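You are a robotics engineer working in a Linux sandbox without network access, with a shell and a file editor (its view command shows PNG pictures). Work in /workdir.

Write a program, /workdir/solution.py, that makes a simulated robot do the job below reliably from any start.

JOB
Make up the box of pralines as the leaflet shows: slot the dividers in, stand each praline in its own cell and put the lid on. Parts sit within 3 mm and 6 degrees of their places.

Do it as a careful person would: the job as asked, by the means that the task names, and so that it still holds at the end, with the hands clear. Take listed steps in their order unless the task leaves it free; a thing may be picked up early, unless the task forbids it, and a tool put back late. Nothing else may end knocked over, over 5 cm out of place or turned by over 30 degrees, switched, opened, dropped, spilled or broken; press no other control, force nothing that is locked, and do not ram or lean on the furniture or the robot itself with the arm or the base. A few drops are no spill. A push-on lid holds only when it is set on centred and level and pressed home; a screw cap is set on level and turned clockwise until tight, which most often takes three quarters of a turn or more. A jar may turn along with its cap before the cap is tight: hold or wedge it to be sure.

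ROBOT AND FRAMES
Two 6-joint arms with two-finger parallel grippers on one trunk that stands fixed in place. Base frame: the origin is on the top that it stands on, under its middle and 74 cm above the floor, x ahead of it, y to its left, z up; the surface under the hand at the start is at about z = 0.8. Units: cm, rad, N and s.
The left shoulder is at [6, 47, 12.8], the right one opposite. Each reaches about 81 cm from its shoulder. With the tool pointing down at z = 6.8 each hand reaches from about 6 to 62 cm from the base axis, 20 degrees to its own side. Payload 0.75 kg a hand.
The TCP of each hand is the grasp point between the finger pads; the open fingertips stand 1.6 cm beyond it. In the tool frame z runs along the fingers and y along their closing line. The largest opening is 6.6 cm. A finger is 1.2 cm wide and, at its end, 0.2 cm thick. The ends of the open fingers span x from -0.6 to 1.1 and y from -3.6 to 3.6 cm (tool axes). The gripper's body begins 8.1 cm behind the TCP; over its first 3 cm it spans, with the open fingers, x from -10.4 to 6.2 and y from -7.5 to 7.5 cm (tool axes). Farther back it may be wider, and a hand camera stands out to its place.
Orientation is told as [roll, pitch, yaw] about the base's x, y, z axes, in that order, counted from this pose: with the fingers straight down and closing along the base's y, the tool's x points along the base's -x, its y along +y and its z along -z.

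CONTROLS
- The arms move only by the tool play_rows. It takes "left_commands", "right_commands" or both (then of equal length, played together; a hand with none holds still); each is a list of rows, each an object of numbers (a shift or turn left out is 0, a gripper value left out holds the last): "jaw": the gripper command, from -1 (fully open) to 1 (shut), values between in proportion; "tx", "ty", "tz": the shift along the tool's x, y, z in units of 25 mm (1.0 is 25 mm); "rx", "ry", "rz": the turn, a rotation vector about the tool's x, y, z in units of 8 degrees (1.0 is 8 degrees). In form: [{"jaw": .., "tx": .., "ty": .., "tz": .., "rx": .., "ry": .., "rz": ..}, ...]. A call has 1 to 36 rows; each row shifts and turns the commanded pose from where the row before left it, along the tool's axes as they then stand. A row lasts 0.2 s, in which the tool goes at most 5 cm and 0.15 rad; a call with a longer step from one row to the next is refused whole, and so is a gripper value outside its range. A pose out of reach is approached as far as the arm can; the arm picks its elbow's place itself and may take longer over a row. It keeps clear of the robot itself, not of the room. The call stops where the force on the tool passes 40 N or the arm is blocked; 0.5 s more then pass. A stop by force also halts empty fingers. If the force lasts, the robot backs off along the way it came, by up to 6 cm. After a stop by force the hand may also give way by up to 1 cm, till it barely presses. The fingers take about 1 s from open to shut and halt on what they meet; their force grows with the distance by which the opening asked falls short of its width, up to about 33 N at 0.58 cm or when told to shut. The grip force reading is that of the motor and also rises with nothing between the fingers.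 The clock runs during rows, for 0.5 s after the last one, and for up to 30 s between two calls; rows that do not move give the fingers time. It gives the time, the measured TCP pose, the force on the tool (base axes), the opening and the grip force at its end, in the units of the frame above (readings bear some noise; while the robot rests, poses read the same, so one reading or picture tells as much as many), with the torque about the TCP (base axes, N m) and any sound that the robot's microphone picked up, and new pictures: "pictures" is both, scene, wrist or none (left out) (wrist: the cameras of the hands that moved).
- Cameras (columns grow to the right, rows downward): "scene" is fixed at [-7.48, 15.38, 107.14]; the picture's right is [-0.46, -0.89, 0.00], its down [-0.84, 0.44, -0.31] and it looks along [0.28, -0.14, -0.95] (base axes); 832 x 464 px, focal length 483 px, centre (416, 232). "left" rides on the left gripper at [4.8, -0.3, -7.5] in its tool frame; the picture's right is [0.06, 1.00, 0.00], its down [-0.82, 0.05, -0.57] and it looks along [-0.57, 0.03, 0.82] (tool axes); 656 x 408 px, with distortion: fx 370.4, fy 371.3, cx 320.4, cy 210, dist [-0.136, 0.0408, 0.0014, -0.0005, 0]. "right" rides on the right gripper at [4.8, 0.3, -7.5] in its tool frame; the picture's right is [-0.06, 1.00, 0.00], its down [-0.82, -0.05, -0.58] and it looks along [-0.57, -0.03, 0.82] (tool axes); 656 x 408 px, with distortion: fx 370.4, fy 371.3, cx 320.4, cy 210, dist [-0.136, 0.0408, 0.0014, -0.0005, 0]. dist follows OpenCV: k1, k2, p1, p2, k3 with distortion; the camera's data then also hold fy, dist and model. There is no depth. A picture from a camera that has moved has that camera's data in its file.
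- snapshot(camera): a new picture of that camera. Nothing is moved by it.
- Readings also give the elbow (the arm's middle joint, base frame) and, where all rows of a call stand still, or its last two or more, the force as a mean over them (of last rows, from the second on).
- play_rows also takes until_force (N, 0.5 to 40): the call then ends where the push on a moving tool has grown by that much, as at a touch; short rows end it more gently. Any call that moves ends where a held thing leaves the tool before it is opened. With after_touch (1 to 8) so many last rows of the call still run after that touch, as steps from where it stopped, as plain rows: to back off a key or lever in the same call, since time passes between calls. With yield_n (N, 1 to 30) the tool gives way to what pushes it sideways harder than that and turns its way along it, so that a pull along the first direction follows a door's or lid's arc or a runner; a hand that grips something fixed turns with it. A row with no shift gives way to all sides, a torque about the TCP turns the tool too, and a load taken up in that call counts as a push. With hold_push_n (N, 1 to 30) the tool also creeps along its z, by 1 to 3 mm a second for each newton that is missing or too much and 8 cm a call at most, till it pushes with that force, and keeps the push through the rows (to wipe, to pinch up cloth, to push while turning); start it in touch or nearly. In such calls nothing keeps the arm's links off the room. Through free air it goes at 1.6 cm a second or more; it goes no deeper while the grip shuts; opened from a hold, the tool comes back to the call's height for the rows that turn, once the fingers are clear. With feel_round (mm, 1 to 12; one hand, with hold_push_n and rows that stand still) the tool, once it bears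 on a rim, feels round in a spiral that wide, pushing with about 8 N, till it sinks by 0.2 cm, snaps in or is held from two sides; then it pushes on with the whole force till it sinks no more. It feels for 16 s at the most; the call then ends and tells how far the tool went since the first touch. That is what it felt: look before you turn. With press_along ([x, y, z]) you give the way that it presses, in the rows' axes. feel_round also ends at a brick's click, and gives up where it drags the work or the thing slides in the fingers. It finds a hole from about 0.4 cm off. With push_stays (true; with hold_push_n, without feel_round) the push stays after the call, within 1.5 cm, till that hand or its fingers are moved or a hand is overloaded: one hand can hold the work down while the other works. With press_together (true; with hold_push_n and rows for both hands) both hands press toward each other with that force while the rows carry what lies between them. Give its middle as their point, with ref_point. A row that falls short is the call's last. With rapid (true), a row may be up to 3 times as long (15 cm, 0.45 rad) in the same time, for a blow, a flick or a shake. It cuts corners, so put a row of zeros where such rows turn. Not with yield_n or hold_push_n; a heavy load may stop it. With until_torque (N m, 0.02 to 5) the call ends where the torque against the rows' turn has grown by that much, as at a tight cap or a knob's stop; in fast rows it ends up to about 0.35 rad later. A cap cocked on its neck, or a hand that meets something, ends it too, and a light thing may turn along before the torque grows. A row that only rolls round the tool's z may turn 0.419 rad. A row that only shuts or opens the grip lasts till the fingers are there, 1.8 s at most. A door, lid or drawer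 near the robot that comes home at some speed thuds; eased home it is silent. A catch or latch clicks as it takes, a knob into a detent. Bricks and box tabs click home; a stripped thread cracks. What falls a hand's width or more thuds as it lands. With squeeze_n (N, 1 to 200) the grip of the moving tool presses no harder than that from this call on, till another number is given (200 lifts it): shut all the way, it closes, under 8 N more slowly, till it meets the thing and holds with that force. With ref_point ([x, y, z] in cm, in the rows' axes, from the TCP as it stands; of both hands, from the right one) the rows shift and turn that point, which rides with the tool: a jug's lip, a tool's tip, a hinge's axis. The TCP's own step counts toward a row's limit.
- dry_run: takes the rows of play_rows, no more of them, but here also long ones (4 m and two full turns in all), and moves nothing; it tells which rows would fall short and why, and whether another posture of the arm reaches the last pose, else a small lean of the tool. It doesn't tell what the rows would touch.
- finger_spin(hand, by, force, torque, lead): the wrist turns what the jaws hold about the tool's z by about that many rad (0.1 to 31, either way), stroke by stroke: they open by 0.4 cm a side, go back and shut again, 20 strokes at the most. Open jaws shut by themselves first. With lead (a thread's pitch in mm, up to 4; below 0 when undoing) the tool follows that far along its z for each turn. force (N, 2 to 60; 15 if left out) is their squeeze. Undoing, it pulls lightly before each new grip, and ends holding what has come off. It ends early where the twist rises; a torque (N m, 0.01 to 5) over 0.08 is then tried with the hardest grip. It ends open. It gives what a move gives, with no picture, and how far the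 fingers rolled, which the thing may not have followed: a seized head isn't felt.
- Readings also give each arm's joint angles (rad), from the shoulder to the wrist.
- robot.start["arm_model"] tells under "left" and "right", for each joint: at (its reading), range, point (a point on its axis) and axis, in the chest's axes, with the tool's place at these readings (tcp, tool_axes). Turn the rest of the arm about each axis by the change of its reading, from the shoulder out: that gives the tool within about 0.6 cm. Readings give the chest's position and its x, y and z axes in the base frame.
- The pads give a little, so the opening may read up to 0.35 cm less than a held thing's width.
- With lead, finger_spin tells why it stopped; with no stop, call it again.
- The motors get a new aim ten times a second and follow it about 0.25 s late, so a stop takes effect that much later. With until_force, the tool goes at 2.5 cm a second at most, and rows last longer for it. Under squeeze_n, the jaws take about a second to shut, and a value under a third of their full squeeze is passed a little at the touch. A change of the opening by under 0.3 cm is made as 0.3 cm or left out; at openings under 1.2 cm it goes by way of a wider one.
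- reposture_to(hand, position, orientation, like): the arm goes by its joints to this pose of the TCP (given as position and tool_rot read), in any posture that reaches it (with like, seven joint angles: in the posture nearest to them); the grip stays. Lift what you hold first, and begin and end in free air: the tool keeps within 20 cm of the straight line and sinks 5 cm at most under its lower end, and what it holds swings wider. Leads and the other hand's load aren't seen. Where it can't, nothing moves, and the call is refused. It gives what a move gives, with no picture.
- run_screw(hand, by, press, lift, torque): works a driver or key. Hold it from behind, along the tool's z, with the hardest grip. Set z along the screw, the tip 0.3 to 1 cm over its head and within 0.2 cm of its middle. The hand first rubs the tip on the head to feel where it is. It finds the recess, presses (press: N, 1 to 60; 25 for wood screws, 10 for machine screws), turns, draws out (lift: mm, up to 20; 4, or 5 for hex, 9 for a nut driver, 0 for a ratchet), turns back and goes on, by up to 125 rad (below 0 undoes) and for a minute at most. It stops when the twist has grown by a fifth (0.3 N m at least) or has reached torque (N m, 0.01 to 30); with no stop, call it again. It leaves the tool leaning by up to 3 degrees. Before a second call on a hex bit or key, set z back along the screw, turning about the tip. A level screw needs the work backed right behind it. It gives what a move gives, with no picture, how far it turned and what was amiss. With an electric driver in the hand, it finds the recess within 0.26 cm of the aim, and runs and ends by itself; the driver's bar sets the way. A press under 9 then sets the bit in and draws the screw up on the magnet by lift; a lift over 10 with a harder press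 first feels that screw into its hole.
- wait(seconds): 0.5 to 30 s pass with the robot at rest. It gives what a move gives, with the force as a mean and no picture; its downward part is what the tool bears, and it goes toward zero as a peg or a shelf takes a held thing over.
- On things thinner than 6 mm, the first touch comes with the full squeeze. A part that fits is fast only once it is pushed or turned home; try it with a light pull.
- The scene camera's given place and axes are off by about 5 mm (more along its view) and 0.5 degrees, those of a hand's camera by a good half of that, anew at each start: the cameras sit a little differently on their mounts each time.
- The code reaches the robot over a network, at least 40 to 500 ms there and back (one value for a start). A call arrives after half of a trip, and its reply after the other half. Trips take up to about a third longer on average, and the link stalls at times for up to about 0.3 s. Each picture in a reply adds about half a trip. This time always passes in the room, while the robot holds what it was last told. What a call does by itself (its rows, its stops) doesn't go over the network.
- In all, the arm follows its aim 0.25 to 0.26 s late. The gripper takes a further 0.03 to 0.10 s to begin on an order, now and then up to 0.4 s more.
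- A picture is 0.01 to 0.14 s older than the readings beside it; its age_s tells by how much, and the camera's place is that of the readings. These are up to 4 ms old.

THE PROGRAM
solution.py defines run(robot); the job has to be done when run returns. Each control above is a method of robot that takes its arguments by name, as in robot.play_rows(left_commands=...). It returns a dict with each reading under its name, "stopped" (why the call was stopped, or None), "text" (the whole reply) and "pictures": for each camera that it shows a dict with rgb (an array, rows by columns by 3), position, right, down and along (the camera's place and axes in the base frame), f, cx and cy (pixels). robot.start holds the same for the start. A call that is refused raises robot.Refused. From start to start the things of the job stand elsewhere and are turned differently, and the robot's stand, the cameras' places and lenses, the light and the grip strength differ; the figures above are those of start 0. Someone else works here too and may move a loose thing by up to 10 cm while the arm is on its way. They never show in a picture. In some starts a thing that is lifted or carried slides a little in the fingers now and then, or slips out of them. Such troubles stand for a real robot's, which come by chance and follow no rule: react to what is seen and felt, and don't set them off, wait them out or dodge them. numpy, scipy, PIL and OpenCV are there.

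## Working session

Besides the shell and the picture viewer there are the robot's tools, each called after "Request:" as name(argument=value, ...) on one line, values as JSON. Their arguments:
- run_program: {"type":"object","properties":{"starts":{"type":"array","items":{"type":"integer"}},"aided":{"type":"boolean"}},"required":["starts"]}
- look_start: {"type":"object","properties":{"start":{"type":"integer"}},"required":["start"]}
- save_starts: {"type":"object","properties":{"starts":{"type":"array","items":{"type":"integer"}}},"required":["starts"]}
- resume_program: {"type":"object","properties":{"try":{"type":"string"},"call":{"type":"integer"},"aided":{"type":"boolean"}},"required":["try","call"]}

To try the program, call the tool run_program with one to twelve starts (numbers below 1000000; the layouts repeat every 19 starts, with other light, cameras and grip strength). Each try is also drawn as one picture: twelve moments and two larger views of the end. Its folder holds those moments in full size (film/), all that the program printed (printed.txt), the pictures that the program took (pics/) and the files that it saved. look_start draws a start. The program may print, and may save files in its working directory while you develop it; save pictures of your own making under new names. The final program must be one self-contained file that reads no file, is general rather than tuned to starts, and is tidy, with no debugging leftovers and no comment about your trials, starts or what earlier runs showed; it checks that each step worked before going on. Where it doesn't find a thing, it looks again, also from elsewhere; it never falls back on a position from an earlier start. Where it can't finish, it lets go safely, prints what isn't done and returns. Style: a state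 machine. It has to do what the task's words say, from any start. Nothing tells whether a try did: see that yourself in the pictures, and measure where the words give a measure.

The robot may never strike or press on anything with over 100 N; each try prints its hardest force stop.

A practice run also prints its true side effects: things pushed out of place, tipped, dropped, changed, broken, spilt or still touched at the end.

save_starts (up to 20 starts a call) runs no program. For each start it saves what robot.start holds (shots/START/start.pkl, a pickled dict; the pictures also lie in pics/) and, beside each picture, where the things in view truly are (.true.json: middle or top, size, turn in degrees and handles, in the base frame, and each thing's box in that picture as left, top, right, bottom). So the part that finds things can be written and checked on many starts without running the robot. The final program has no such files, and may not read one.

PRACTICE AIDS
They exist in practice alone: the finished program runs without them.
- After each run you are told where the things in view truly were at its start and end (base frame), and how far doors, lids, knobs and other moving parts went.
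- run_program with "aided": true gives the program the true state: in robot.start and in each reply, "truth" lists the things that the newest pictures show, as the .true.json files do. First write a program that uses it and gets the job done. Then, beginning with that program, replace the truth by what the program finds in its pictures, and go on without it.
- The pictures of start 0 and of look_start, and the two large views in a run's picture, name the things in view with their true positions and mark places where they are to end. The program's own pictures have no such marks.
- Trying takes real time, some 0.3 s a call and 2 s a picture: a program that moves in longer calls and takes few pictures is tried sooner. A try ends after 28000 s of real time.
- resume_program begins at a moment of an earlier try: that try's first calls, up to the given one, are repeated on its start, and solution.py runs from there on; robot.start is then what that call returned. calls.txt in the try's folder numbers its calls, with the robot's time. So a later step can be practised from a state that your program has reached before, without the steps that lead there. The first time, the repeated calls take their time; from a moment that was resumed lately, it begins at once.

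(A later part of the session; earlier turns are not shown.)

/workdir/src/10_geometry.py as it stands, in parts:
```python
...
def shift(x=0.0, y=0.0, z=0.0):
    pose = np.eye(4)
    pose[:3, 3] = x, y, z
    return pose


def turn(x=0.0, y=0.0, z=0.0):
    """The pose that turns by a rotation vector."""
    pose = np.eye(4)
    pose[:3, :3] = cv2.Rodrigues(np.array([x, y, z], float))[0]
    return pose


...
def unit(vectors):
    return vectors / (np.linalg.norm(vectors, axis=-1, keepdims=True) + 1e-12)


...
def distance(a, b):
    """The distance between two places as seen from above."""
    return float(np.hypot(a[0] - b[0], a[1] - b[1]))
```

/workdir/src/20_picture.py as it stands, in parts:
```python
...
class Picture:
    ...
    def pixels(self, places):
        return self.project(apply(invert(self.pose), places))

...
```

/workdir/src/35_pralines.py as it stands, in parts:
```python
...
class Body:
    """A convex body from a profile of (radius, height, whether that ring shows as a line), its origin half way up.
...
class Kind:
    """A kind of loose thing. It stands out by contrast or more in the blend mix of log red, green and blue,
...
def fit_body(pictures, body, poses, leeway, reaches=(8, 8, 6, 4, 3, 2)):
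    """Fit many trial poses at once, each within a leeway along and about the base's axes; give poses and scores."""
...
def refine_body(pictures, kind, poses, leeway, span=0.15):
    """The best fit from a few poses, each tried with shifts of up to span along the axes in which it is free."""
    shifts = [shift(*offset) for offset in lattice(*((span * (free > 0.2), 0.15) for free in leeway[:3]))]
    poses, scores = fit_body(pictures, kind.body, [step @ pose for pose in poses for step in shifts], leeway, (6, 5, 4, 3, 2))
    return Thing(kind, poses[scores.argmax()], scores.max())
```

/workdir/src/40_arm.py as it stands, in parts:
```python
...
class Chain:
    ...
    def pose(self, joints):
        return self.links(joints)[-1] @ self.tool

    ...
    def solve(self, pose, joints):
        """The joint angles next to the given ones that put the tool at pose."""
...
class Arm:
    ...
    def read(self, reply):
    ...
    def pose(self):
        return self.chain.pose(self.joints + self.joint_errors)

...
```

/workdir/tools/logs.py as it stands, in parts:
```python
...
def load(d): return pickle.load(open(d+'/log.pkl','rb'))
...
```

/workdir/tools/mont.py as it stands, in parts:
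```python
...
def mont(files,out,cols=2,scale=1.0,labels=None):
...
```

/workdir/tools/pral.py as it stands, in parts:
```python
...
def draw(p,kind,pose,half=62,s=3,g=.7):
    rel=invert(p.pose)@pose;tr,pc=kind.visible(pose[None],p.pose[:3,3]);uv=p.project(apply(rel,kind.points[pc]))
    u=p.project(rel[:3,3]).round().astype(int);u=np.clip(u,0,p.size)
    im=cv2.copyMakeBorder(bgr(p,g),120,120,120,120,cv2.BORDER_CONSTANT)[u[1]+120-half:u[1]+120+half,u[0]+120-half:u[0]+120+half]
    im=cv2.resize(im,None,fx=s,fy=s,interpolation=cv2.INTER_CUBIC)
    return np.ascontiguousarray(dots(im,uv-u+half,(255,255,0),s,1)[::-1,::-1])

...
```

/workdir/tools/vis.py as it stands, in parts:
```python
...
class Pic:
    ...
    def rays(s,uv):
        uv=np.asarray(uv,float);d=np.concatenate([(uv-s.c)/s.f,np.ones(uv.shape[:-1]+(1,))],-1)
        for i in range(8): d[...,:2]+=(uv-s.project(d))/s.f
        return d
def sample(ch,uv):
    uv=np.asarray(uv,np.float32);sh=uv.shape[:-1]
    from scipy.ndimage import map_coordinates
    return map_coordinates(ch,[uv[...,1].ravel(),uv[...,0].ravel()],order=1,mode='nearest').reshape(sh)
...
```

```bash
cd /workdir && cat > tools/ch.py <<'EOF'
exec(open('/workdir/tools/pral.py').read())
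def cherry_groups(runs=('021_start125','021_start117','021_start120','021_start132')):
    out=[]
    for run in runs:
        st,log,get=load(run);G={}
        for i,l in enumerate(log):
            if 'group' in l['extra']: G.setdefault(l['extra']['group'],[]).append(i)
        for g,idx in G.items():
            l=log[idx[0]];place=l['extra']['place']
            T=[t for i in idx for t in log[i]['truth'] or [] if 'cherry' in t['name']]
            if not T: continue
            t=min(T,key=lambda t:distance(np.array(t['centre']),place))
            def pics(idx=idx,log=log,get=get):
                P=[]
                for i in idx:
                    p=get(i);p.index=i
                    if 'anchor' in log[i]:
                        p.box,p.correction=log[i]['anchor'];p.pose=p.correction@p.pose
                    P.append(p)
                return P
            out.append(dict(run=run,g=g,idx=idx,tag=l['tag'],cam=l['cam'],place=place,truth=t,pics=pics))
    return out
if __name__=='__main__':
    for k,g in enumerate(cherry_groups()): print(k,g['run'][-3:],g['idx'][0],len(g['idx']),g['tag'],g['cam'],g['place'],g['truth']['centre'],g['truth']['tilt'])
    print(g['truth'])
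EOF
python tools/ch.py | head -64; grep -n "def anchor" -A8 src/20_picture.py
```

```text
0 125 55 6 inspect cherry praline right [ 46.83 -31.67   1.22] [45.9, -32.3, 1.3] 0
1 125 63 6 inspect cherry praline right [ 46.81 -31.54   1.39] [45.8, -32.1, 1.5] 52
2 125 71 6 cell views right [26.97  4.3   2.43] [27.0, 3.7, 2.7] 52
3 125 77 6 cell views left [26.97  4.3   2.43] [27.0, 3.7, 2.7] 52
4 125 83 6 inspect cherry praline right [ 32.54 -35.89   1.22] [31.5, -36.2, 1.3] 0
5 125 90 6 inspect cherry praline right [ 32.49 -35.78   1.33] [22.3, -39.9, 1.3] 0
6 125 97 6 inspect cherry praline right [ 23.39 -39.71   1.19] [22.3, -39.9, 1.3] 0
7 125 105 6 cell views right [30.97  4.38  2.43] [31.1, 3.9, 2.5] 0
8 125 111 6 cell views left [30.97  4.38  2.43] [31.1, 3.9, 2.5] 0
9 125 117 6 inspect cherry praline right [ 48.18 -20.23   1.22] [47.0, -21.4, 1.4] 124
10 125 125 6 inspect cherry praline right [ 42.5  -42.     1.48] [40.4, -43.2, 1.4] 124
11 125 133 6 inspect cherry praline right [ 42.5  -42.     1.48] [42.0, -43.1, 1.6] 51
12 125 141 6 inspect cherry praline left [14.   -4.5   1.23] [14.0, -4.7, 1.5] 52
13 125 149 6 cell views left [34.71 16.47  2.43] [35.2, 16.0, 2.7] 52
14 125 155 4 cell views right [34.71 16.47  2.43] [35.2, 16.0, 2.7] 52
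15 125 159 5 inspect cherry praline left [49.73  4.67  1.21] [49.7, 3.9, 1.3] 0
16 125 166 6 cell views left [30.71 16.38  2.43] [31.0, 16.1, 2.5] 0
17 125 172 4 cell views right [30.71 16.38  2.43] [31.0, 16.1, 2.5] 0
18 125 176 3 box views left [30.84 10.38  2.98] [31.0, 16.1, 2.5] 0
19 125 179 3 box views right [30.84 10.38  2.98] [31.0, 16.1, 2.5] 0
20 117 61 6 inspect cherry praline right [ 32.51 -26.38   1.24] [31.0, -26.0, 2.7] 0
21 117 69 6 inspect cherry praline right [ 31.94 -25.71   2.94] [31.1, -26.0, 2.9] 52
22 117 77 6 cell views right [27.71  4.36  2.43] [26.9, 3.9, 2.7] 52
23 117 83 6 cell views left [27.71  4.36  2.43] [26.9, 3.9, 2.7] 52
24 117 89 4 inspect cherry praline right [48.42 -1.76  1.2 ] [47.6, -2.4, 1.3] 0
25 117 95 6 cell views right [31.71  4.41  2.43] [31.2, 3.8, 2.5] 0
26 117 101 6 cell views left [31.71  4.41  2.43] [31.2, 3.8, 2.5] 0
27 117 107 6 inspect cherry praline right [43.5  -7.06  1.21] [42.5, -7.6, 1.5] 25
28 117 115 4 inspect cherry praline left [11.    4.5   1.23] [10.1, 3.9, 1.3] 0
29 117 121 6 cell views left [35.55 16.46  2.43] [35.0, 16.1, 2.5] 0
30 117 127 4 cell views right [35.55 16.46  2.43] [35.0, 16.1, 2.5] 0
31 117 131 6 inspect cherry praline left [32.88 -3.17  1.21] [32.1, -3.9, 1.3] 0
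32 117 139 6 cell views left [31.55 16.41  2.43] [30.9, 16.0, 2.5] 0
33 117 145 4 cell views right [31.55 16.41  2.43] [30.9, 16.0, 2.5] 0
34 117 149 3 box views left [31.63 10.41  2.98] [30.9, 16.0, 2.5] 0
35 117 152 3 box views right [31.63 10.41  2.98] [30.9, 16.0, 2.5] 0
36 120 61 6 inspect cherry praline right [ 25.82 -28.99   1.25] [25.4, -28.9, 2.7] 0
37 120 69 6 inspect cherry praline right [ 24.95 -29.23   2.8 ] [25.7, -28.9, 2.9] 52
38 120 77 6 cell views right [20.69 -6.26  2.43] [21.2, -6.1, 2.7] 52
39 120 83 5 cell views left [20.69 -6.26  2.43] [21.2, -6.1, 2.7] 52
40 120 88 6 inspect cherry praline right [ 24.15 -47.98   1.21] [24.3, -47.8, 1.3] 0
41 120 96 6 cell views right [16.69 -6.27  2.43] [17.0, -6.0, 2.5] 0
42 120 102 5 cell views left [16.69 -6.27  2.43] [17.0, -6.0, 2.5] 0
43 120 107 6 inspect cherry praline right [ 32.11 -40.99   1.21] [32.4, -40.7, 1.3] 0
44 120 115 6 inspect cherry praline right [ 31.91 -40.94   1.31] [33.8, -39.0, 1.3] 0
45 120 123 5 cell views right [20.64  5.74  2.43] [21.0, 6.0, 2.5] 0
46 120 128 6 cell views left [20.64  5.74  2.43] [21.0, 6.0, 2.5] 0
47 120 134 5 inspect cherry praline right [ 38.91 -21.54   1.21] [39.3, -21.3, 1.3] 0
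48 120 141 5 cell views right [24.64  5.76  2.43] [25.1, 6.1, 2.5] 0
49 120 146 6 cell views left [24.64  5.76  2.43] [25.1, 6.1, 2.5] 0
50 120 152 3 box views left [20.67 -0.26  2.98] [21.2, -6.1, 2.7] 52
51 120 155 3 box views right [20.67 -0.26  2.98] [21.2, -6.1, 2.7] 52
52 132 59 6 inspect cherry praline left [17.04 -4.9   1.21] [17.0, -4.4, 1.3] 180
53 132 67 5 inspect cherry praline left [ 8.  13.5  1.3] [8.3, 13.0, 1.3] 123
54 132 74 5 inspect cherry praline left [ 8.   13.5   1.48] [8.9, 11.9, 1.4] 124
55 132 81 5 inspect cherry praline left [ 8.   13.5   1.48] [8.9, 11.9, 1.4] 124
56 132 88 5 inspect cherry praline left [ 8.   13.5   1.48] [9.0, 11.9, 1.3] 123
57 132 95 5 inspect cherry praline left [ 8.   13.5   1.48] [9.0, 12.0, 1.3] 123
58 132 102 5 inspect cherry praline left [ 8.   13.5   1.48] [9.0, 12.0, 1.3] 123
59 132 109 5 inspect cherry praline left [ 8.   13.5   1.48] [8.9, 11.9, 1.3] 123
60 132 116 5 inspect cherry praline left [ 8.   13.5   1.48] [8.9, 11.9, 1.3] 123
61 132 123 5 inspect cherry praline left [ 8.   13.5   1.48] [8.8, 11.9, 1.3] 123
62 132 130 5 inspect cherry praline left [ 8.   13.5   1.48] [8.9, 11.9, 1.3] 123
63 132 137 5 inspect cherry praline left [ 8.   13.5   1.48] [8.9, 11.9, 1.3] 123
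43:    def anchor(self, seen, box):
44-        """Correct the camera's pose so that the box, seen at one pose, comes to be at the other."""
45-        self.box, self.correction = box, box @ invert(seen)
46-
47-    def project(self, points):
48-        """Pixels of points given in the camera's frame."""
49-        x, y = np.moveaxis(np.clip(points[..., :2] / np.maximum(points[..., 2:], 0.1), -1.4, 1.4), -1, 0)
50-        k1, k2, p1, p2, k3 = self.distortion
51-        r = x * x + y * y
```

```bash
cd /workdir && sed -n 1,110p src/20_picture.py
```

```text
# ---------------------------------------------------------------- pictures

FINGER_OUTLINE = np.array([(-0.38, 0, 1.55), (-0.38, 0.03, 1.2), (-2.9, 0.74, -5.8), (-2.9, 6.5, -5.8),
                           (1.75, 6.5, -3.6), (1.75, 2.4, -3.5), (0.85, 0.35, 1.3), (0.8, 0, 1.6)])
FINGER_EDGES = np.array([[(-0.380, 0.030, 1.2), (-1.899, 0.456, -3.0)],
                         [(1.485, 1.813, -2.16), (0.807, 0.343, 1.2)],
                         [(0.28, -0.006, 1.558), (-0.28, -0.004, 1.533)]])

MAP_STEP = 0.25
MAP = np.stack(np.meshgrid(np.arange(-10, 70, MAP_STEP), np.arange(-66, 66, MAP_STEP), 0, indexing="ij"), -1)[:, :, 0]


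def sample(channel, pixels):
    where = [pixels[..., 1].ravel(), pixels[..., 0].ravel()]
    return map_coordinates(channel, where, order=1, mode="nearest").reshape(pixels.shape[:-1])


class Picture:
    """A picture with its lens and, for a hand camera, the state of its arm."""

    def __init__(self, data, arm=None):
        self.rgb = cv2.GaussianBlur(data["rgb"].astype(np.float32), (0, 0), 0.7)
        self.tones = np.sqrt(self.rgb + 5)
        self.size = np.array(self.rgb.shape[1::-1])
        self.focal = np.array([data["f"], data.get("fy", data["f"])])
        self.centre = np.array([data["cx"], data["cy"]]) - 0.5
        self.distortion = np.array(data.get("dist", np.zeros(5)), float)
        self.given_pose = shift(*data["position"])
        self.given_pose[:3, :3] = Rotation.from_matrix(np.c_[data["right"], data["down"], data["along"]]).as_matrix()
        self.arm, self.box, self.correction = arm, None, np.eye(4)
        self.data = data  #D
        self.joints = arm.joints.copy() if arm else None
        self.opening = arm.opening if arm else None
        self.clear = self.clear_view()

    @property
    def pose(self):
        """Where the camera stood, by the newest calibration."""
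        if self.arm is None:
            return self.given_pose
        return self.correction @ self.arm.chain.pose(self.joints + self.arm.joint_errors) @ self.arm.mount

    def anchor(self, seen, box):
        """Correct the camera's pose so that the box, seen at one pose, comes to be at the other."""
        self.box, self.correction = box, box @ invert(seen)

    def project(self, points):
        """Pixels of points given in the camera's frame."""
        x, y = np.moveaxis(np.clip(points[..., :2] / np.maximum(points[..., 2:], 0.1), -1.4, 1.4), -1, 0)
        k1, k2, p1, p2, k3 = self.distortion
        r = x * x + y * y
        gain = 1 + r * (k1 + r * (k2 + r * k3))
        bent = [x * gain + 2 * p1 * x * y + p2 * (r + 2 * x * x), y * gain + p1 * (r + 2 * y * y) + 2 * p2 * x * y]
        return np.stack(bent, -1) * self.focal + self.centre

    def rays(self, pixels):
        """Rays through pixels, in the camera's frame."""
        pixels = np.asarray(pixels, float)
        rays = np.concatenate([(pixels - self.centre) / self.focal, np.ones(pixels.shape[:-1] + (1,))], -1)
        for _ in range(6):
            rays[..., :2] += (pixels - self.project(rays)) / self.focal
        return rays

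    def pixels(self, places):
        return self.project(apply(invert(self.pose), places))

    def places(self, pixels, height):
        """Where the rays through pixels meet a level plane."""
        pose = self.pose
        rays = self.rays(pixels) @ pose[:3, :3].T
        return pose[:3, 3] + rays * ((height - pose[2, 3]) / np.minimum(rays[..., 2:], -0.05))

    def from_above(self, height):
        """The picture drawn on the map of the table at a height, and where it shows that."""
        pixels = self.pixels(MAP + height * UP).astype(np.float32)
        return cv2.remap(self.rgb, pixels, None, cv2.INTER_LINEAR), cv2.remap(self.clear, pixels, None, cv2.INTER_LINEAR) > 0.5

    def edge_normals(self, points, directions):
        pixels = self.project(points)
        along = unit(self.project(points + 0.01 * directions) - pixels)
        return pixels, np.c_[-along[:, 1], along[:, 0]]

    def clear_view(self):
        """A mask that is 1 wherever neither the fingers nor the picture's border are near."""
        mask = np.zeros(self.rgb.shape[:2], np.uint8)
        mask[2:-2, 2:-2] = 1
        if self.arm:
            outline = np.linspace(FINGER_OUTLINE, np.roll(FINGER_OUTLINE, -1, 0), 10, axis=1).reshape(-1, 3)
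            for side in (1, -1):
                finger = (outline + [0, self.opening / 2, 0]) * [1, side, 1]
                cv2.fillPoly(mask, [self.project(apply(invert(self.arm.mount), finger)).round().astype(np.int32)], 0)
        return cv2.erode(mask, np.ones((7, 7), np.uint8)).astype(np.float32)


def seek_edges(channel, pixels, normals, reach):
    """Find the nearest strong rise of a channel along each normal; give its pixel and a weight."""
    steps = np.arange(-reach - 1, reach + 1.01, 0.5)
    profile = sample(channel, pixels[:, None] + steps[None, :, None] * normals[:, None])
    rise, steps = profile[:, 2:] - profile[:, :-2], steps[1:-1]
    peaks = np.zeros(rise.shape, bool)
    peaks[:, 1:-1] = (rise[:, 1:-1] >= rise[:, 2:]) & (rise[:, 1:-1] > rise[:, :-2])
    merit = peaks * np.sqrt(np.maximum(rise, 0)) * np.exp(-0.5 * (steps / reach) ** 2)
    best, rows = np.clip(merit.argmax(1), 1, len(steps) - 2), np.arange(len(pixels))
    before, peak, after = (rise[rows, best + k] for k in (-1, 0, 1))
    offset = steps[best] + 0.5 * np.clip(0.5 * (before - after) / np.minimum(before - 2 * peak + after, -1e-6), -1, 1)
    weights = np.where((merit.max(1) > 0) & (peak > 3), np.minimum(peak / 12, 1), 0)
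    return pixels + offset[:, None] * normals, weights


@dataclass
```

```bash
cd /workdir && sed -i 's/;p.pose=p.correction@p.pose//' tools/ch.py && cat > t60.py <<'EOF'
exec(open('/workdir/tools/ch.py').read().split("if __name__")[0])
G=cherry_groups();ims=[];lab=[]
def red_centre(p,place):
    u=p.pixels(place);T=p.tones;ch=T[...,0]-T[...,1]
    s=cv2.GaussianBlur(ch,(0,0),14);Y,X=np.mgrid[:s.shape[0],:s.shape[1]];s[np.hypot(X-u[0],Y-u[1])>60]=-9
    return np.array(np.unravel_index(s.argmax(),s.shape)[::-1])
for k in map(int,sys.argv[1:]):
    g=G[k]
    for p in g['pics']()[:6]:
        u=red_centre(p,g['place']);h=56
        raw=(255*(p.data['rgb'][...,::-1]/255.)**.65).astype(np.uint8)
        im=cv2.copyMakeBorder(raw,h,h,h,h,0)[u[1]:u[1]+2*h,u[0]:u[0]+2*h][::-1,::-1]
        ims.append(cv2.resize(im,None,fx=2.4,fy=2.4,interpolation=cv2.INTER_CUBIC));lab.append(f"{k} t{g['truth']['tilt']}")
mont(ims,'v/a.png',cols=6,scale=1,labels=lab)
EOF
python t60.py 0 1 9 52 3 8
```

```text
(no output)
```

View /workdir/v/a.png

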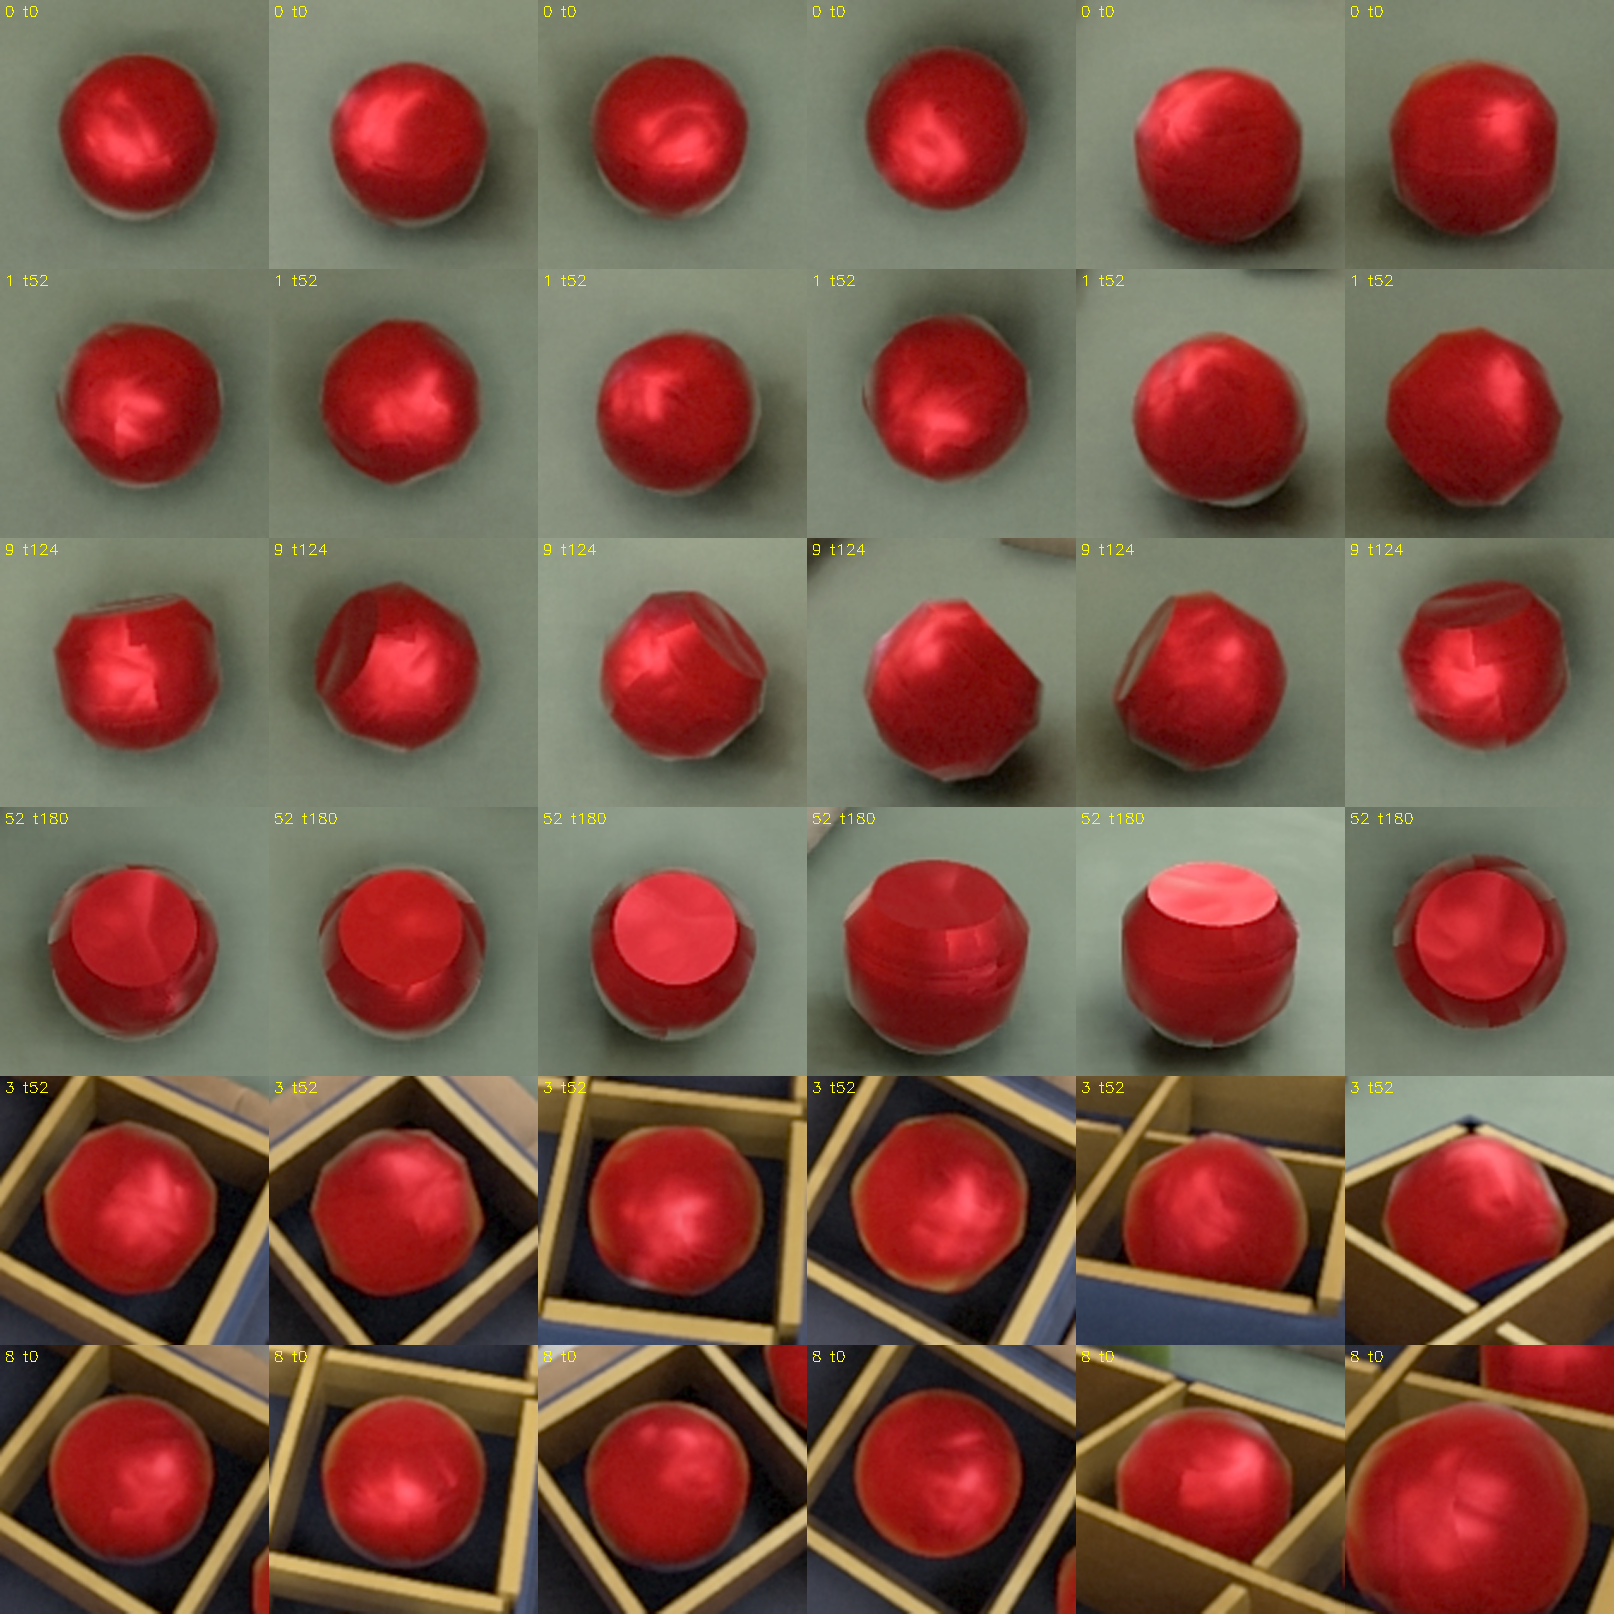

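```bash
cd /workdir && cat > t61.py <<'EOF'
exec(open('/workdir/tools/ch.py').read().split("if __name__")[0])
G=cherry_groups()[:58]
def red_centre(p,place):
    u=p.pixels(place);T=p.tones;ch=T[...,0]-T[...,1]
    s=cv2.GaussianBlur(ch,(0,0),14);Y,X=np.mgrid[:s.shape[0],:s.shape[1]];s[np.hypot(X-u[0],Y-u[1])>60]=-9
    return np.array(np.unravel_index(s.argmax(),s.shape)[::-1],float)
print(G[0]['truth'],G[1]['truth'],G[9]['truth'])
out=[]
for k,g in enumerate(G):
    if g['tag']=='box views' or distance(g['place'],np.array(g['truth']['centre']))>2.6: continue
    P=g['pics']()
    for p in P:
        p.u=red_centre(p,g['place'])
    # triangulate
    A=np.zeros((3,3));b=np.zeros(3)
    for p in P:
        d=unit(p.pose[:3,:3]@p.rays(p.u));M=np.eye(3)-np.outer(d,d);A+=M;b+=M@p.pose[:3,3]
    c=np.linalg.solve(A,b)
    views=[]
    for p in P:
        u=p.u.astype(int);h=75
        views.append(dict(pose=p.pose,focal=p.focal,centre=p.centre-u+h,dist=p.distortion,box=p.box,
            rgb=cv2.copyMakeBorder(p.rgb,h,h,h,h,cv2.BORDER_REPLICATE)[u[1]:u[1]+2*h,u[0]:u[0]+2*h].copy(),clear=cv2.copyMakeBorder(p.clear,h,h,h,h,0)[u[1]:u[1]+2*h,u[0]:u[0]+2*h].copy()))
    out.append(dict(k=k,run=g['run'],tag=g['tag'],cam=g['cam'],tilt=g['truth']['tilt'],true=g['truth'],place=g['place'],c=c,views=views))
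    print(k,g['tag'][:7],g['cam'],g['truth']['tilt'],c,[(round(np.degrees(np.arccos(-unit(c-p.pose[:3,3])[2]))),round(np.linalg.norm(c-p.pose[:3,3]))) for p in P])
pickle.dump(out,open('cherries.pkl','wb'))
EOF
python t61.py
```

```text
{'name': 'cherry praline', 'centre': [45.9, -32.3, 1.3], 'size': [2.8, 2.8, 2.5], 'yaw': -178.0, 'tilt': 0, 'foot_top_z': [0.0, 2.5]} {'name': 'cherry praline', 'centre': [45.8, -32.1, 1.5], 'size': [2.8, 2.8, 2.5], 'yaw': 172.0, 'tilt': 52, 'foot_top_z': [-0.8, 3.9]} {'name': 'cherry praline', 'centre': [47.0, -21.4, 1.4], 'size': [2.8, 2.8, 2.5], 'yaw': -18.0, 'tilt': 124, 'foot_top_z': [-1.0, 3.7]}
0 inspect right 0 [ 46.65 -31.49   1.34] [(23, 16), (25, 16), (23, 16), (1, 16), (58, 15), (58, 15)]
1 inspect right 52 [ 46.62 -31.21   1.65] [(24, 16), (23, 16), (25, 16), (2, 16), (59, 15), (58, 15)]
2 cell vi right 52 [26.91  4.31  2.9 ] [(24, 15), (24, 16), (25, 16), (58, 15), (60, 15), (58, 15)]
3 cell vi left 52 [26.9   4.33  2.87] [(23, 15), (24, 16), (23, 15), (1, 15), (57, 14), (58, 15)]
4 inspect right 0 [ 32.55 -35.12   1.82] [(26, 16), (27, 16), (23, 15), (4, 15), (61, 15), (58, 14)]
6 inspect right 0 [ 23.24 -39.58   1.47] [(23, 16), (24, 16), (24, 16), (2, 15), (58, 15), (55, 15)]
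7 cell vi right 0 [30.71  4.37  2.03] [(23, 16), (23, 16), (25, 16), (55, 15), (56, 16), (56, 15)]
8 cell vi left 0 [30.8   4.42  1.92] [(21, 16), (21, 16), (23, 16), (1, 16), (54, 15), (54, 15)]
9 inspect right 124 [ 47.48 -20.48   1.64] [(23, 15), (22, 16), (24, 16), (59, 15), (58, 15), (8, 15)]
10 inspect right 124 [ 41.44 -42.53   1.69] [(20, 15), (22, 15), (25, 16), (3, 16), (56, 14), (58, 15)]
11 inspect right 51 [ 43.19 -42.33   1.71] [(26, 16), (23, 16), (26, 16), (5, 16), (58, 15), (59, 15)]
12 inspect left 52 [13.84 -4.35  1.49] [(25, 15), (22, 16), (35, 16), (57, 14), (58, 15), (10, 15)]
13 cell vi left 52 [34.66 16.52  2.92] [(23, 15), (24, 15), (24, 15), (2, 15), (57, 14), (59, 14)]
14 cell vi right 52 [34.61 16.47  2.94] [(49, 15), (56, 16), (56, 16), (58, 15)]
15 inspect left 0 [49.54  4.71  1.33] [(35, 15), (33, 16), (36, 15), (56, 15), (59, 14)]
16 cell vi left 0 [30.65 16.44  2.68] [(23, 15), (24, 16), (23, 16), (1, 15), (57, 15), (57, 15)]
17 cell vi right 0 [30.67 16.46  2.66] [(48, 16), (55, 16), (56, 16), (58, 15)]
20 inspect right 0 [ 31.79 -25.61   2.69] [(23, 15), (34, 14), (40, 15), (4, 14), (63, 15), (59, 13)]
21 inspect right 52 [ 31.99 -25.43   3.05] [(23, 16), (34, 16), (35, 16), (2, 15), (57, 15), (56, 15)]
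22 cell vi right 52 [27.59  4.49  2.85] [(23, 15), (34, 15), (34, 16), (58, 14), (58, 14), (57, 14)]
23 cell vi left 52 [27.57  4.51  2.87] [(22, 15), (23, 16), (23, 15), (3, 15), (58, 15), (57, 15)]
24 inspect right 0 [48.31 -1.92  1.33] [(34, 15), (34, 15), (32, 16), (58, 14)]
25 cell vi right 0 [31.45  4.49  2.  ] [(22, 16), (32, 16), (33, 16), (53, 15), (55, 15), (54, 15)]
26 cell vi left 0 [31.46  4.47  2.16] [(22, 16), (22, 16), (23, 16), (55, 15), (56, 15), (56, 15)]
27 inspect right 25 [43.12 -7.21  1.66] [(23, 15), (33, 15), (34, 16), (57, 14), (58, 14), (57, 14)]
28 inspect left 0 [10.92  4.09  1.3 ] [(36, 16), (11, 16), (35, 16), (57, 15)]
29 cell vi left 0 [35.42 16.61  2.64] [(22, 16), (22, 16), (24, 15), (2, 16), (56, 15), (57, 15)]
30 cell vi right 0 [35.38 16.57  2.69] [(47, 15), (55, 16), (54, 16), (57, 14)]
31 inspect left 0 [32.93 -3.35  1.26] [(24, 16), (23, 16), (22, 16), (58, 15), (57, 15), (57, 15)]
32 cell vi left 0 [31.5  16.5   2.65] [(23, 16), (24, 16), (23, 16), (2, 15), (57, 15), (57, 15)]
33 cell vi right 0 [31.51 16.53  2.57] [(47, 15), (47, 16), (45, 16), (56, 15)]
36 inspect right 0 [ 24.92 -29.15   2.44] [(22, 14), (37, 15), (23, 15), (2, 14), (61, 14), (60, 14)]
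37 inspect right 52 [ 25.28 -29.03   2.76] [(24, 16), (35, 16), (24, 16), (3, 16), (57, 15), (57, 15)]
38 cell vi right 52 [20.84 -6.21  2.68] [(24, 16), (35, 16), (24, 16), (3, 15), (58, 15), (11, 16)]
39 cell vi left 52 [20.8  -6.15  2.82] [(23, 15), (23, 16), (23, 16), (58, 14), (57, 14)]
40 inspect right 0 [ 23.76 -47.93   1.27] [(22, 16), (23, 16), (23, 16), (2, 16), (57, 15), (57, 15)]
41 cell vi right 0 [16.71 -6.28  2.45] [(24, 16), (35, 16), (23, 16), (3, 16), (57, 15), (11, 16)]
42 cell vi left 0 [17.03 -6.82  1.53] [(23, 17), (24, 17), (22, 17), (56, 16), (54, 15)]
43 inspect right 0 [ 31.82 -40.87   1.22] [(22, 16), (34, 16), (22, 16), (2, 16), (57, 15), (57, 15)]
45 cell vi right 0 [20.64  5.68  2.57] [(24, 16), (35, 16), (24, 16), (57, 15), (57, 15)]
46 cell vi left 0 [20.62  5.73  2.54] [(23, 16), (23, 16), (24, 16), (1, 15), (56, 15), (10, 16)]
47 inspect right 0 [ 38.88 -21.59   1.15] [(24, 16), (34, 16), (23, 16), (58, 15), (57, 15)]
48 cell vi right 0 [24.7   5.76  2.55] [(24, 16), (36, 16), (24, 16), (57, 15), (57, 15)]
49 cell vi left 0 [24.69  5.81  2.45] [(23, 16), (23, 16), (23, 16), (2, 16), (56, 15), (10, 16)]
52 inspect left 180 [16.75 -4.39  1.54] [(21, 15), (22, 15), (24, 15), (56, 14), (59, 14), (8, 15)]
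53 inspect left 123 [ 8.19 13.28  1.52] [(24, 15), (25, 16), (46, 16), (58, 15), (57, 14)]
54 inspect left 124 [ 8.79 12.23  1.52] [(27, 16), (28, 16), (49, 17), (59, 15), (57, 14)]
55 inspect left 124 [ 8.8  12.18  1.54] [(28, 16), (28, 16), (49, 16), (59, 16), (57, 14)]
56 inspect left 123 [ 8.87 12.2   1.49] [(27, 16), (28, 16), (48, 17), (60, 15), (57, 14)]
57 inspect left 123 [ 8.85 12.3   1.51] [(27, 16), (28, 16), (49, 16), (60, 15), (56, 14)]
```

```bash
cd /workdir && cat > t62.py <<'EOF'
exec(open('/workdir/tools/pral.py').read())
D=pickle.load(open('cherries.pkl','rb'))
class Crop(Picture):
    def __init__(s,v):
        s.rgb=v['rgb'];s.tones=np.sqrt(s.rgb+5);s.size=np.array(s.rgb.shape[1::-1]);s.focal=v['focal'];s.centre=v['centre'];s.distortion=v['dist'];s.given_pose=v['pose'];s.arm=None;s.box=v['box'];s.clear=v['clear'];s.index=0
N=72
def outline(p,place):
    """angular outline of the red region round a place, in cm at its distance"""
    eye=p.pose[:3,3];logs=np.log(p.rgb+4)
    red=p.rgb[...,0]-1.25*p.rgb[...,1]
    for it in range(3):
        d=unit(place-eye);a=unit(np.cross(d,[1,0,0.01]));b=np.cross(d,a)
        ang=np.arange(N)*2*np.pi/N;dirs=np.cos(ang)[:,None]*a+np.sin(ang)[:,None]*b
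        rs=np.arange(0.5,2.3,0.02);prof=sample(p.tones[...,1]/p.tones[...,0],p.pixels(place+dirs[:,None]*rs[:,None]))
        th=0.66
        k=np.clip((prof>th).argmax(1),1,None);i=np.arange(N);r=rs[k-1]+0.02*(th-prof[i,k-1])/(prof[i,k]-prof[i,k-1])
        place=place+2*(r[:,None]*dirs).mean(0)
    return r,place
if __name__=='__main__':
  for d in sorted(D,key=lambda d:(d['tilt'],d['tag'])):
    row=[]
    for v in d['views']:
        p=Crop(v);r,_=outline(p,d['c']);ang=np.degrees(np.arccos(-unit(d['c']-p.pose[:3,3])[2]))
        F=np.abs(np.fft.rfft(r))/N*2*100
        if ang<40: row.append(f"{ang:2.0f}: r{r.mean():.2f} {F[2]:.1f} {np.sqrt((F[3:5]**2).sum()):.1f} {np.sqrt((F[5:10]**2).sum()):.1f}")
    print(d['k'],d['tag'][:4],d['tilt'],' | '.join(sorted(row)))
EOF
python t62.py
```

```text
7 cell 0 23: r1.45 3.8 3.5 2.1 | 23: r1.46 3.7 3.3 3.2 | 25: r1.47 3.1 3.5 3.0
8 cell 0  1: r1.54 2.1 0.7 0.9 | 21: r1.45 2.1 3.4 2.0 | 21: r1.47 3.7 3.4 2.4 | 23: r1.48 4.0 3.9 3.9
16 cell 0  1: r1.46 1.8 0.9 1.5 | 23: r1.40 3.3 3.5 2.0 | 23: r1.41 4.0 3.5 1.9 | 24: r1.41 1.5 2.5 1.7
17 cell 0 
25 cell 0 22: r1.46 3.1 4.5 2.3 | 32: r1.45 1.1 2.2 3.1 | 33: r1.51 4.5 2.8 3.2
26 cell 0 22: r1.45 3.4 4.6 3.1 | 22: r1.48 5.3 3.2 2.0 | 23: r1.45 3.5 3.4 2.8
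29 cell 0  2: r1.46 0.1 2.0 1.1 | 22: r1.43 5.0 4.2 2.9 | 22: r1.44 5.6 3.3 2.5 | 24: r1.42 3.0 3.6 1.8
30 cell 0 
32 cell 0  2: r1.45 1.2 1.7 0.9 | 23: r1.43 4.7 2.6 2.0 | 23: r1.43 5.1 3.3 2.8 | 24: r1.42 2.1 4.0 2.3
33 cell 0 
41 cell 0  3: r1.50 3.1 1.2 0.6 | 11: r1.47 4.1 4.1 1.6 | 23: r1.44 2.3 3.0 3.1 | 24: r1.43 2.6 3.5 2.0 | 35: r1.45 1.9 3.8 4.6
42 cell 0 22: r1.52 2.5 3.3 5.2 | 23: r1.53 4.3 4.7 2.8 | 24: r1.53 2.7 3.1 3.2
45 cell 0 24: r1.42 1.9 3.6 1.8 | 24: r1.42 3.0 2.1 1.8 | 35: r1.43 3.7 7.0 5.5
46 cell 0  1: r1.47 1.7 1.8 0.8 | 10: r1.44 5.0 2.6 1.8 | 23: r1.44 4.8 4.2 7.0 | 23: r1.44 5.4 4.0 3.3 | 24: r1.43 4.1 1.9 2.3
48 cell 0 24: r1.42 2.5 3.2 2.9 | 24: r1.42 2.6 2.9 1.4 | 36: r1.33 16.0 20.9 16.6
49 cell 0  2: r1.48 0.9 1.9 0.5 | 10: r1.44 3.3 2.0 1.4 | 23: r1.43 2.6 4.1 1.6 | 23: r1.44 4.4 4.5 3.0 | 23: r1.47 6.3 5.0 4.5
0 insp 0  1: r1.34 1.1 1.5 0.9 | 23: r1.34 0.2 1.1 0.8 | 23: r1.34 0.4 1.0 1.3 | 25: r1.35 0.6 0.9 1.5
4 insp 0  4: r1.32 0.7 1.1 0.9 | 23: r1.31 0.3 0.5 0.7 | 26: r1.34 0.8 1.9 1.1 | 27: r1.35 0.7 1.1 0.7
6 insp 0  2: r1.35 0.9 1.2 1.0 | 23: r1.36 0.9 1.7 1.0 | 24: r1.35 0.4 0.6 0.8 | 24: r1.36 0.4 0.8 0.7
15 insp 0 33: r1.35 1.3 1.2 1.4 | 35: r1.35 2.6 2.9 1.2 | 36: r1.36 2.6 2.5 3.4
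20 insp 0  4: r1.38 1.2 1.8 0.8 | 23: r1.38 0.2 1.9 1.6 | 34: r1.38 3.0 2.4 0.9 | 40: r1.40 4.7 2.4 1.3
24 insp 0 32: r1.35 2.8 2.2 2.4 | 34: r1.36 0.9 1.5 1.3 | 34: r1.36 2.6 2.2 1.9
28 insp 0 11: r1.32 0.7 1.2 0.9 | 35: r1.35 4.2 2.5 4.0 | 36: r1.34 3.0 3.0 1.5
31 insp 0 22: r1.35 0.8 1.4 1.4 | 23: r1.35 0.7 1.5 1.4 | 24: r1.35 0.5 0.3 1.1
36 insp 0  2: r1.39 0.7 1.4 0.9 | 22: r1.39 0.5 0.5 0.8 | 23: r1.38 0.6 1.1 1.4 | 37: r1.39 3.8 3.2 0.9
40 insp 0  2: r1.35 0.6 1.4 0.8 | 22: r1.34 1.3 1.4 0.9 | 23: r1.34 0.6 1.1 0.7 | 23: r1.35 0.5 0.3 0.6
43 insp 0  2: r1.37 3.3 2.9 1.6 | 22: r1.35 0.5 0.7 1.0 | 22: r1.35 1.8 1.5 0.6 | 34: r1.36 0.5 1.7 3.0
47 insp 0 23: r1.36 0.7 1.1 0.6 | 24: r1.36 0.9 1.4 1.3 | 34: r1.32 9.4 12.1 16.6
27 insp 25 23: r1.37 4.4 3.3 2.6 | 33: r1.36 0.5 3.1 2.6 | 34: r1.36 1.3 0.7 2.0
11 insp 51  5: r1.35 2.0 1.8 1.6 | 23: r1.35 2.2 2.1 1.2 | 26: r1.36 0.5 2.6 2.0 | 26: r1.36 1.2 1.4 1.4
2 cell 52 24: r1.43 1.8 4.5 2.9 | 24: r1.45 3.0 4.0 3.8 | 25: r1.46 3.6 2.5 5.5
3 cell 52  1: r1.44 0.8 5.1 4.1 | 23: r1.44 2.8 5.3 3.7 | 23: r1.46 3.8 4.4 5.0 | 24: r1.44 4.3 4.2 4.4
13 cell 52  2: r1.45 2.1 4.1 4.3 | 23: r1.43 4.4 4.2 2.8 | 24: r1.42 2.0 3.2 2.4 | 24: r1.44 3.4 6.2 4.4
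14 cell 52 
22 cell 52 23: r1.43 4.1 5.1 3.7 | 34: r1.46 5.1 3.8 3.3 | 34: r1.47 5.4 3.0 6.7
23 cell 52  3: r1.45 5.0 5.0 3.0 | 22: r1.44 2.2 6.3 3.5 | 23: r1.47 4.5 3.7 4.7 | 23: r1.48 5.9 3.3 1.5
38 cell 52  3: r1.48 2.2 4.3 4.1 | 11: r1.48 3.6 4.6 5.1 | 24: r1.47 5.4 4.5 3.7 | 24: r1.48 4.3 4.6 2.4 | 35: r1.43 3.2 4.0 3.5
39 cell 52 23: r1.47 4.3 4.9 2.9 | 23: r1.48 2.3 4.2 3.1 | 23: r1.49 2.8 3.6 3.0
1 insp 52  2: r1.34 1.3 3.4 1.4 | 23: r1.35 0.6 3.4 2.5 | 24: r1.36 1.4 2.0 1.7 | 25: r1.36 1.6 2.6 1.1
12 insp 52 10: r1.33 2.2 2.6 2.0 | 22: r1.34 1.4 2.1 1.8 | 25: r1.33 1.7 2.6 2.1 | 35: r1.35 2.4 2.6 1.9
21 insp 52  2: r1.37 2.4 3.2 1.9 | 23: r1.38 2.6 1.8 1.9 | 34: r1.38 1.6 2.7 1.9 | 35: r1.39 1.6 2.3 2.9
37 insp 52  3: r1.39 2.7 2.5 1.4 | 24: r1.39 2.8 3.0 1.5 | 24: r1.40 2.9 2.3 2.5 | 35: r1.37 0.1 1.4 0.8
53 insp 123 24: r1.38 4.4 2.5 1.8 | 25: r1.37 3.4 3.2 2.7
56 insp 123 27: r1.37 4.6 2.9 1.5 | 28: r1.36 3.0 3.3 2.4
57 insp 123 27: r1.37 4.8 2.7 1.6 | 28: r1.36 3.0 3.5 2.5
9 insp 124  8: r1.34 2.8 5.9 5.0 | 22: r1.36 2.9 2.8 2.2 | 23: r1.29 8.3 10.8 3.5 | 24: r1.34 1.7 5.7 3.4
10 insp 124  3: r1.36 3.9 2.2 2.8 | 20: r1.29 8.6 11.4 3.0 | 22: r1.33 3.7 7.3 3.4 | 25: r1.36 4.0 1.8 2.4
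54 insp 124 27: r1.37 4.2 3.0 1.4 | 28: r1.36 2.4 3.5 2.5
55 insp 124 28: r1.36 2.3 3.4 2.6 | 28: r1.37 4.2 3.0 1.5
52 insp 180  8: r1.31 1.4 4.4 4.4 | 21: r1.32 0.7 3.4 2.3 | 22: r1.32 2.6 4.0 4.0 | 24: r1.32 0.2 2.1 1.5/workdir/t62.py:16: RuntimeWarning: divide by zero encountered in divide
  k=np.clip((prof>th).argmax(1),1,None);i=np.arange(N);r=rs[k-1]+0.02*(th-prof[i,k-1])/(prof[i,k]-prof[i,k-1])
numpy/_core/_methods.py:134: RuntimeWarning: invalid value encountered in reduce
  ret = umr_sum(arr, axis, dtype, out, keepdims, where=where)
```

```bash
cd /workdir && cat > t63.py <<'EOF'
exec(open('/workdir/t62.py').read().split("if __name__")[0])
DD={d['k']:d for d in D}
def mk(x,faint): return Kind("cherry praline", Body(32, [(x[0], 0, 1), (x[1], x[2], 0), (x[3], x[4], 0), (x[5], x[6], 0), (x[7], x[8], 0)], faint),1.1, (1, -1, 0), 0.6, ((1.1, 4), (-0.6, 0.4)), 1.3)
x0=[0.98,1.4,0.6,1.4,1.4,0.98,2.12,0.3,2.5]
if __name__=='__main__':
  K=mk(x0,0.25);ims=[];lab=[]
  for k,js in((52,(3,4,5)),(9,(0,2,3)),(1,(1,4,5)),(3,(1,3,5))):
    d=DD[k];P=[Crop(v) for v in d['views']]
    starts=np.array([shift(*d['c'])@turn(z=y)@turn(y=np.radians(d['tilt'])) for y in np.arange(24)*np.pi/12])
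    poses,sc=fit_body(P,K.body,starts,(1,1,1,.03,.03,.1));t=refine_body(P,K,poses[np.argsort(-sc)[:3]],(1,1,1,.03,.03,.1))
    print(k,t.merit,deg(t.pose),t.place)
    for j in js:
        s=refine_body([P[j]],K,[t.pose],(.3,.3,.3,.001,.001,.001));ims.append(draw(P[j],K.body,s.pose,half=48,s=5));lab.append(f"{k} {s.merit:.1f}")
  mont(ims,'v/a.png',cols=3,scale=1,labels=lab)
EOF
python t63.py
```

```text
52 4.386301216213204 179 [16.76 -4.4   1.05]
9 3.9452407168795465 124 [ 47.59 -20.57   1.24]
1 3.024221515374941 52 [ 46.67 -31.41   1.37]
3 3.1087543624927982 50 [26.93  4.17  2.78]
```

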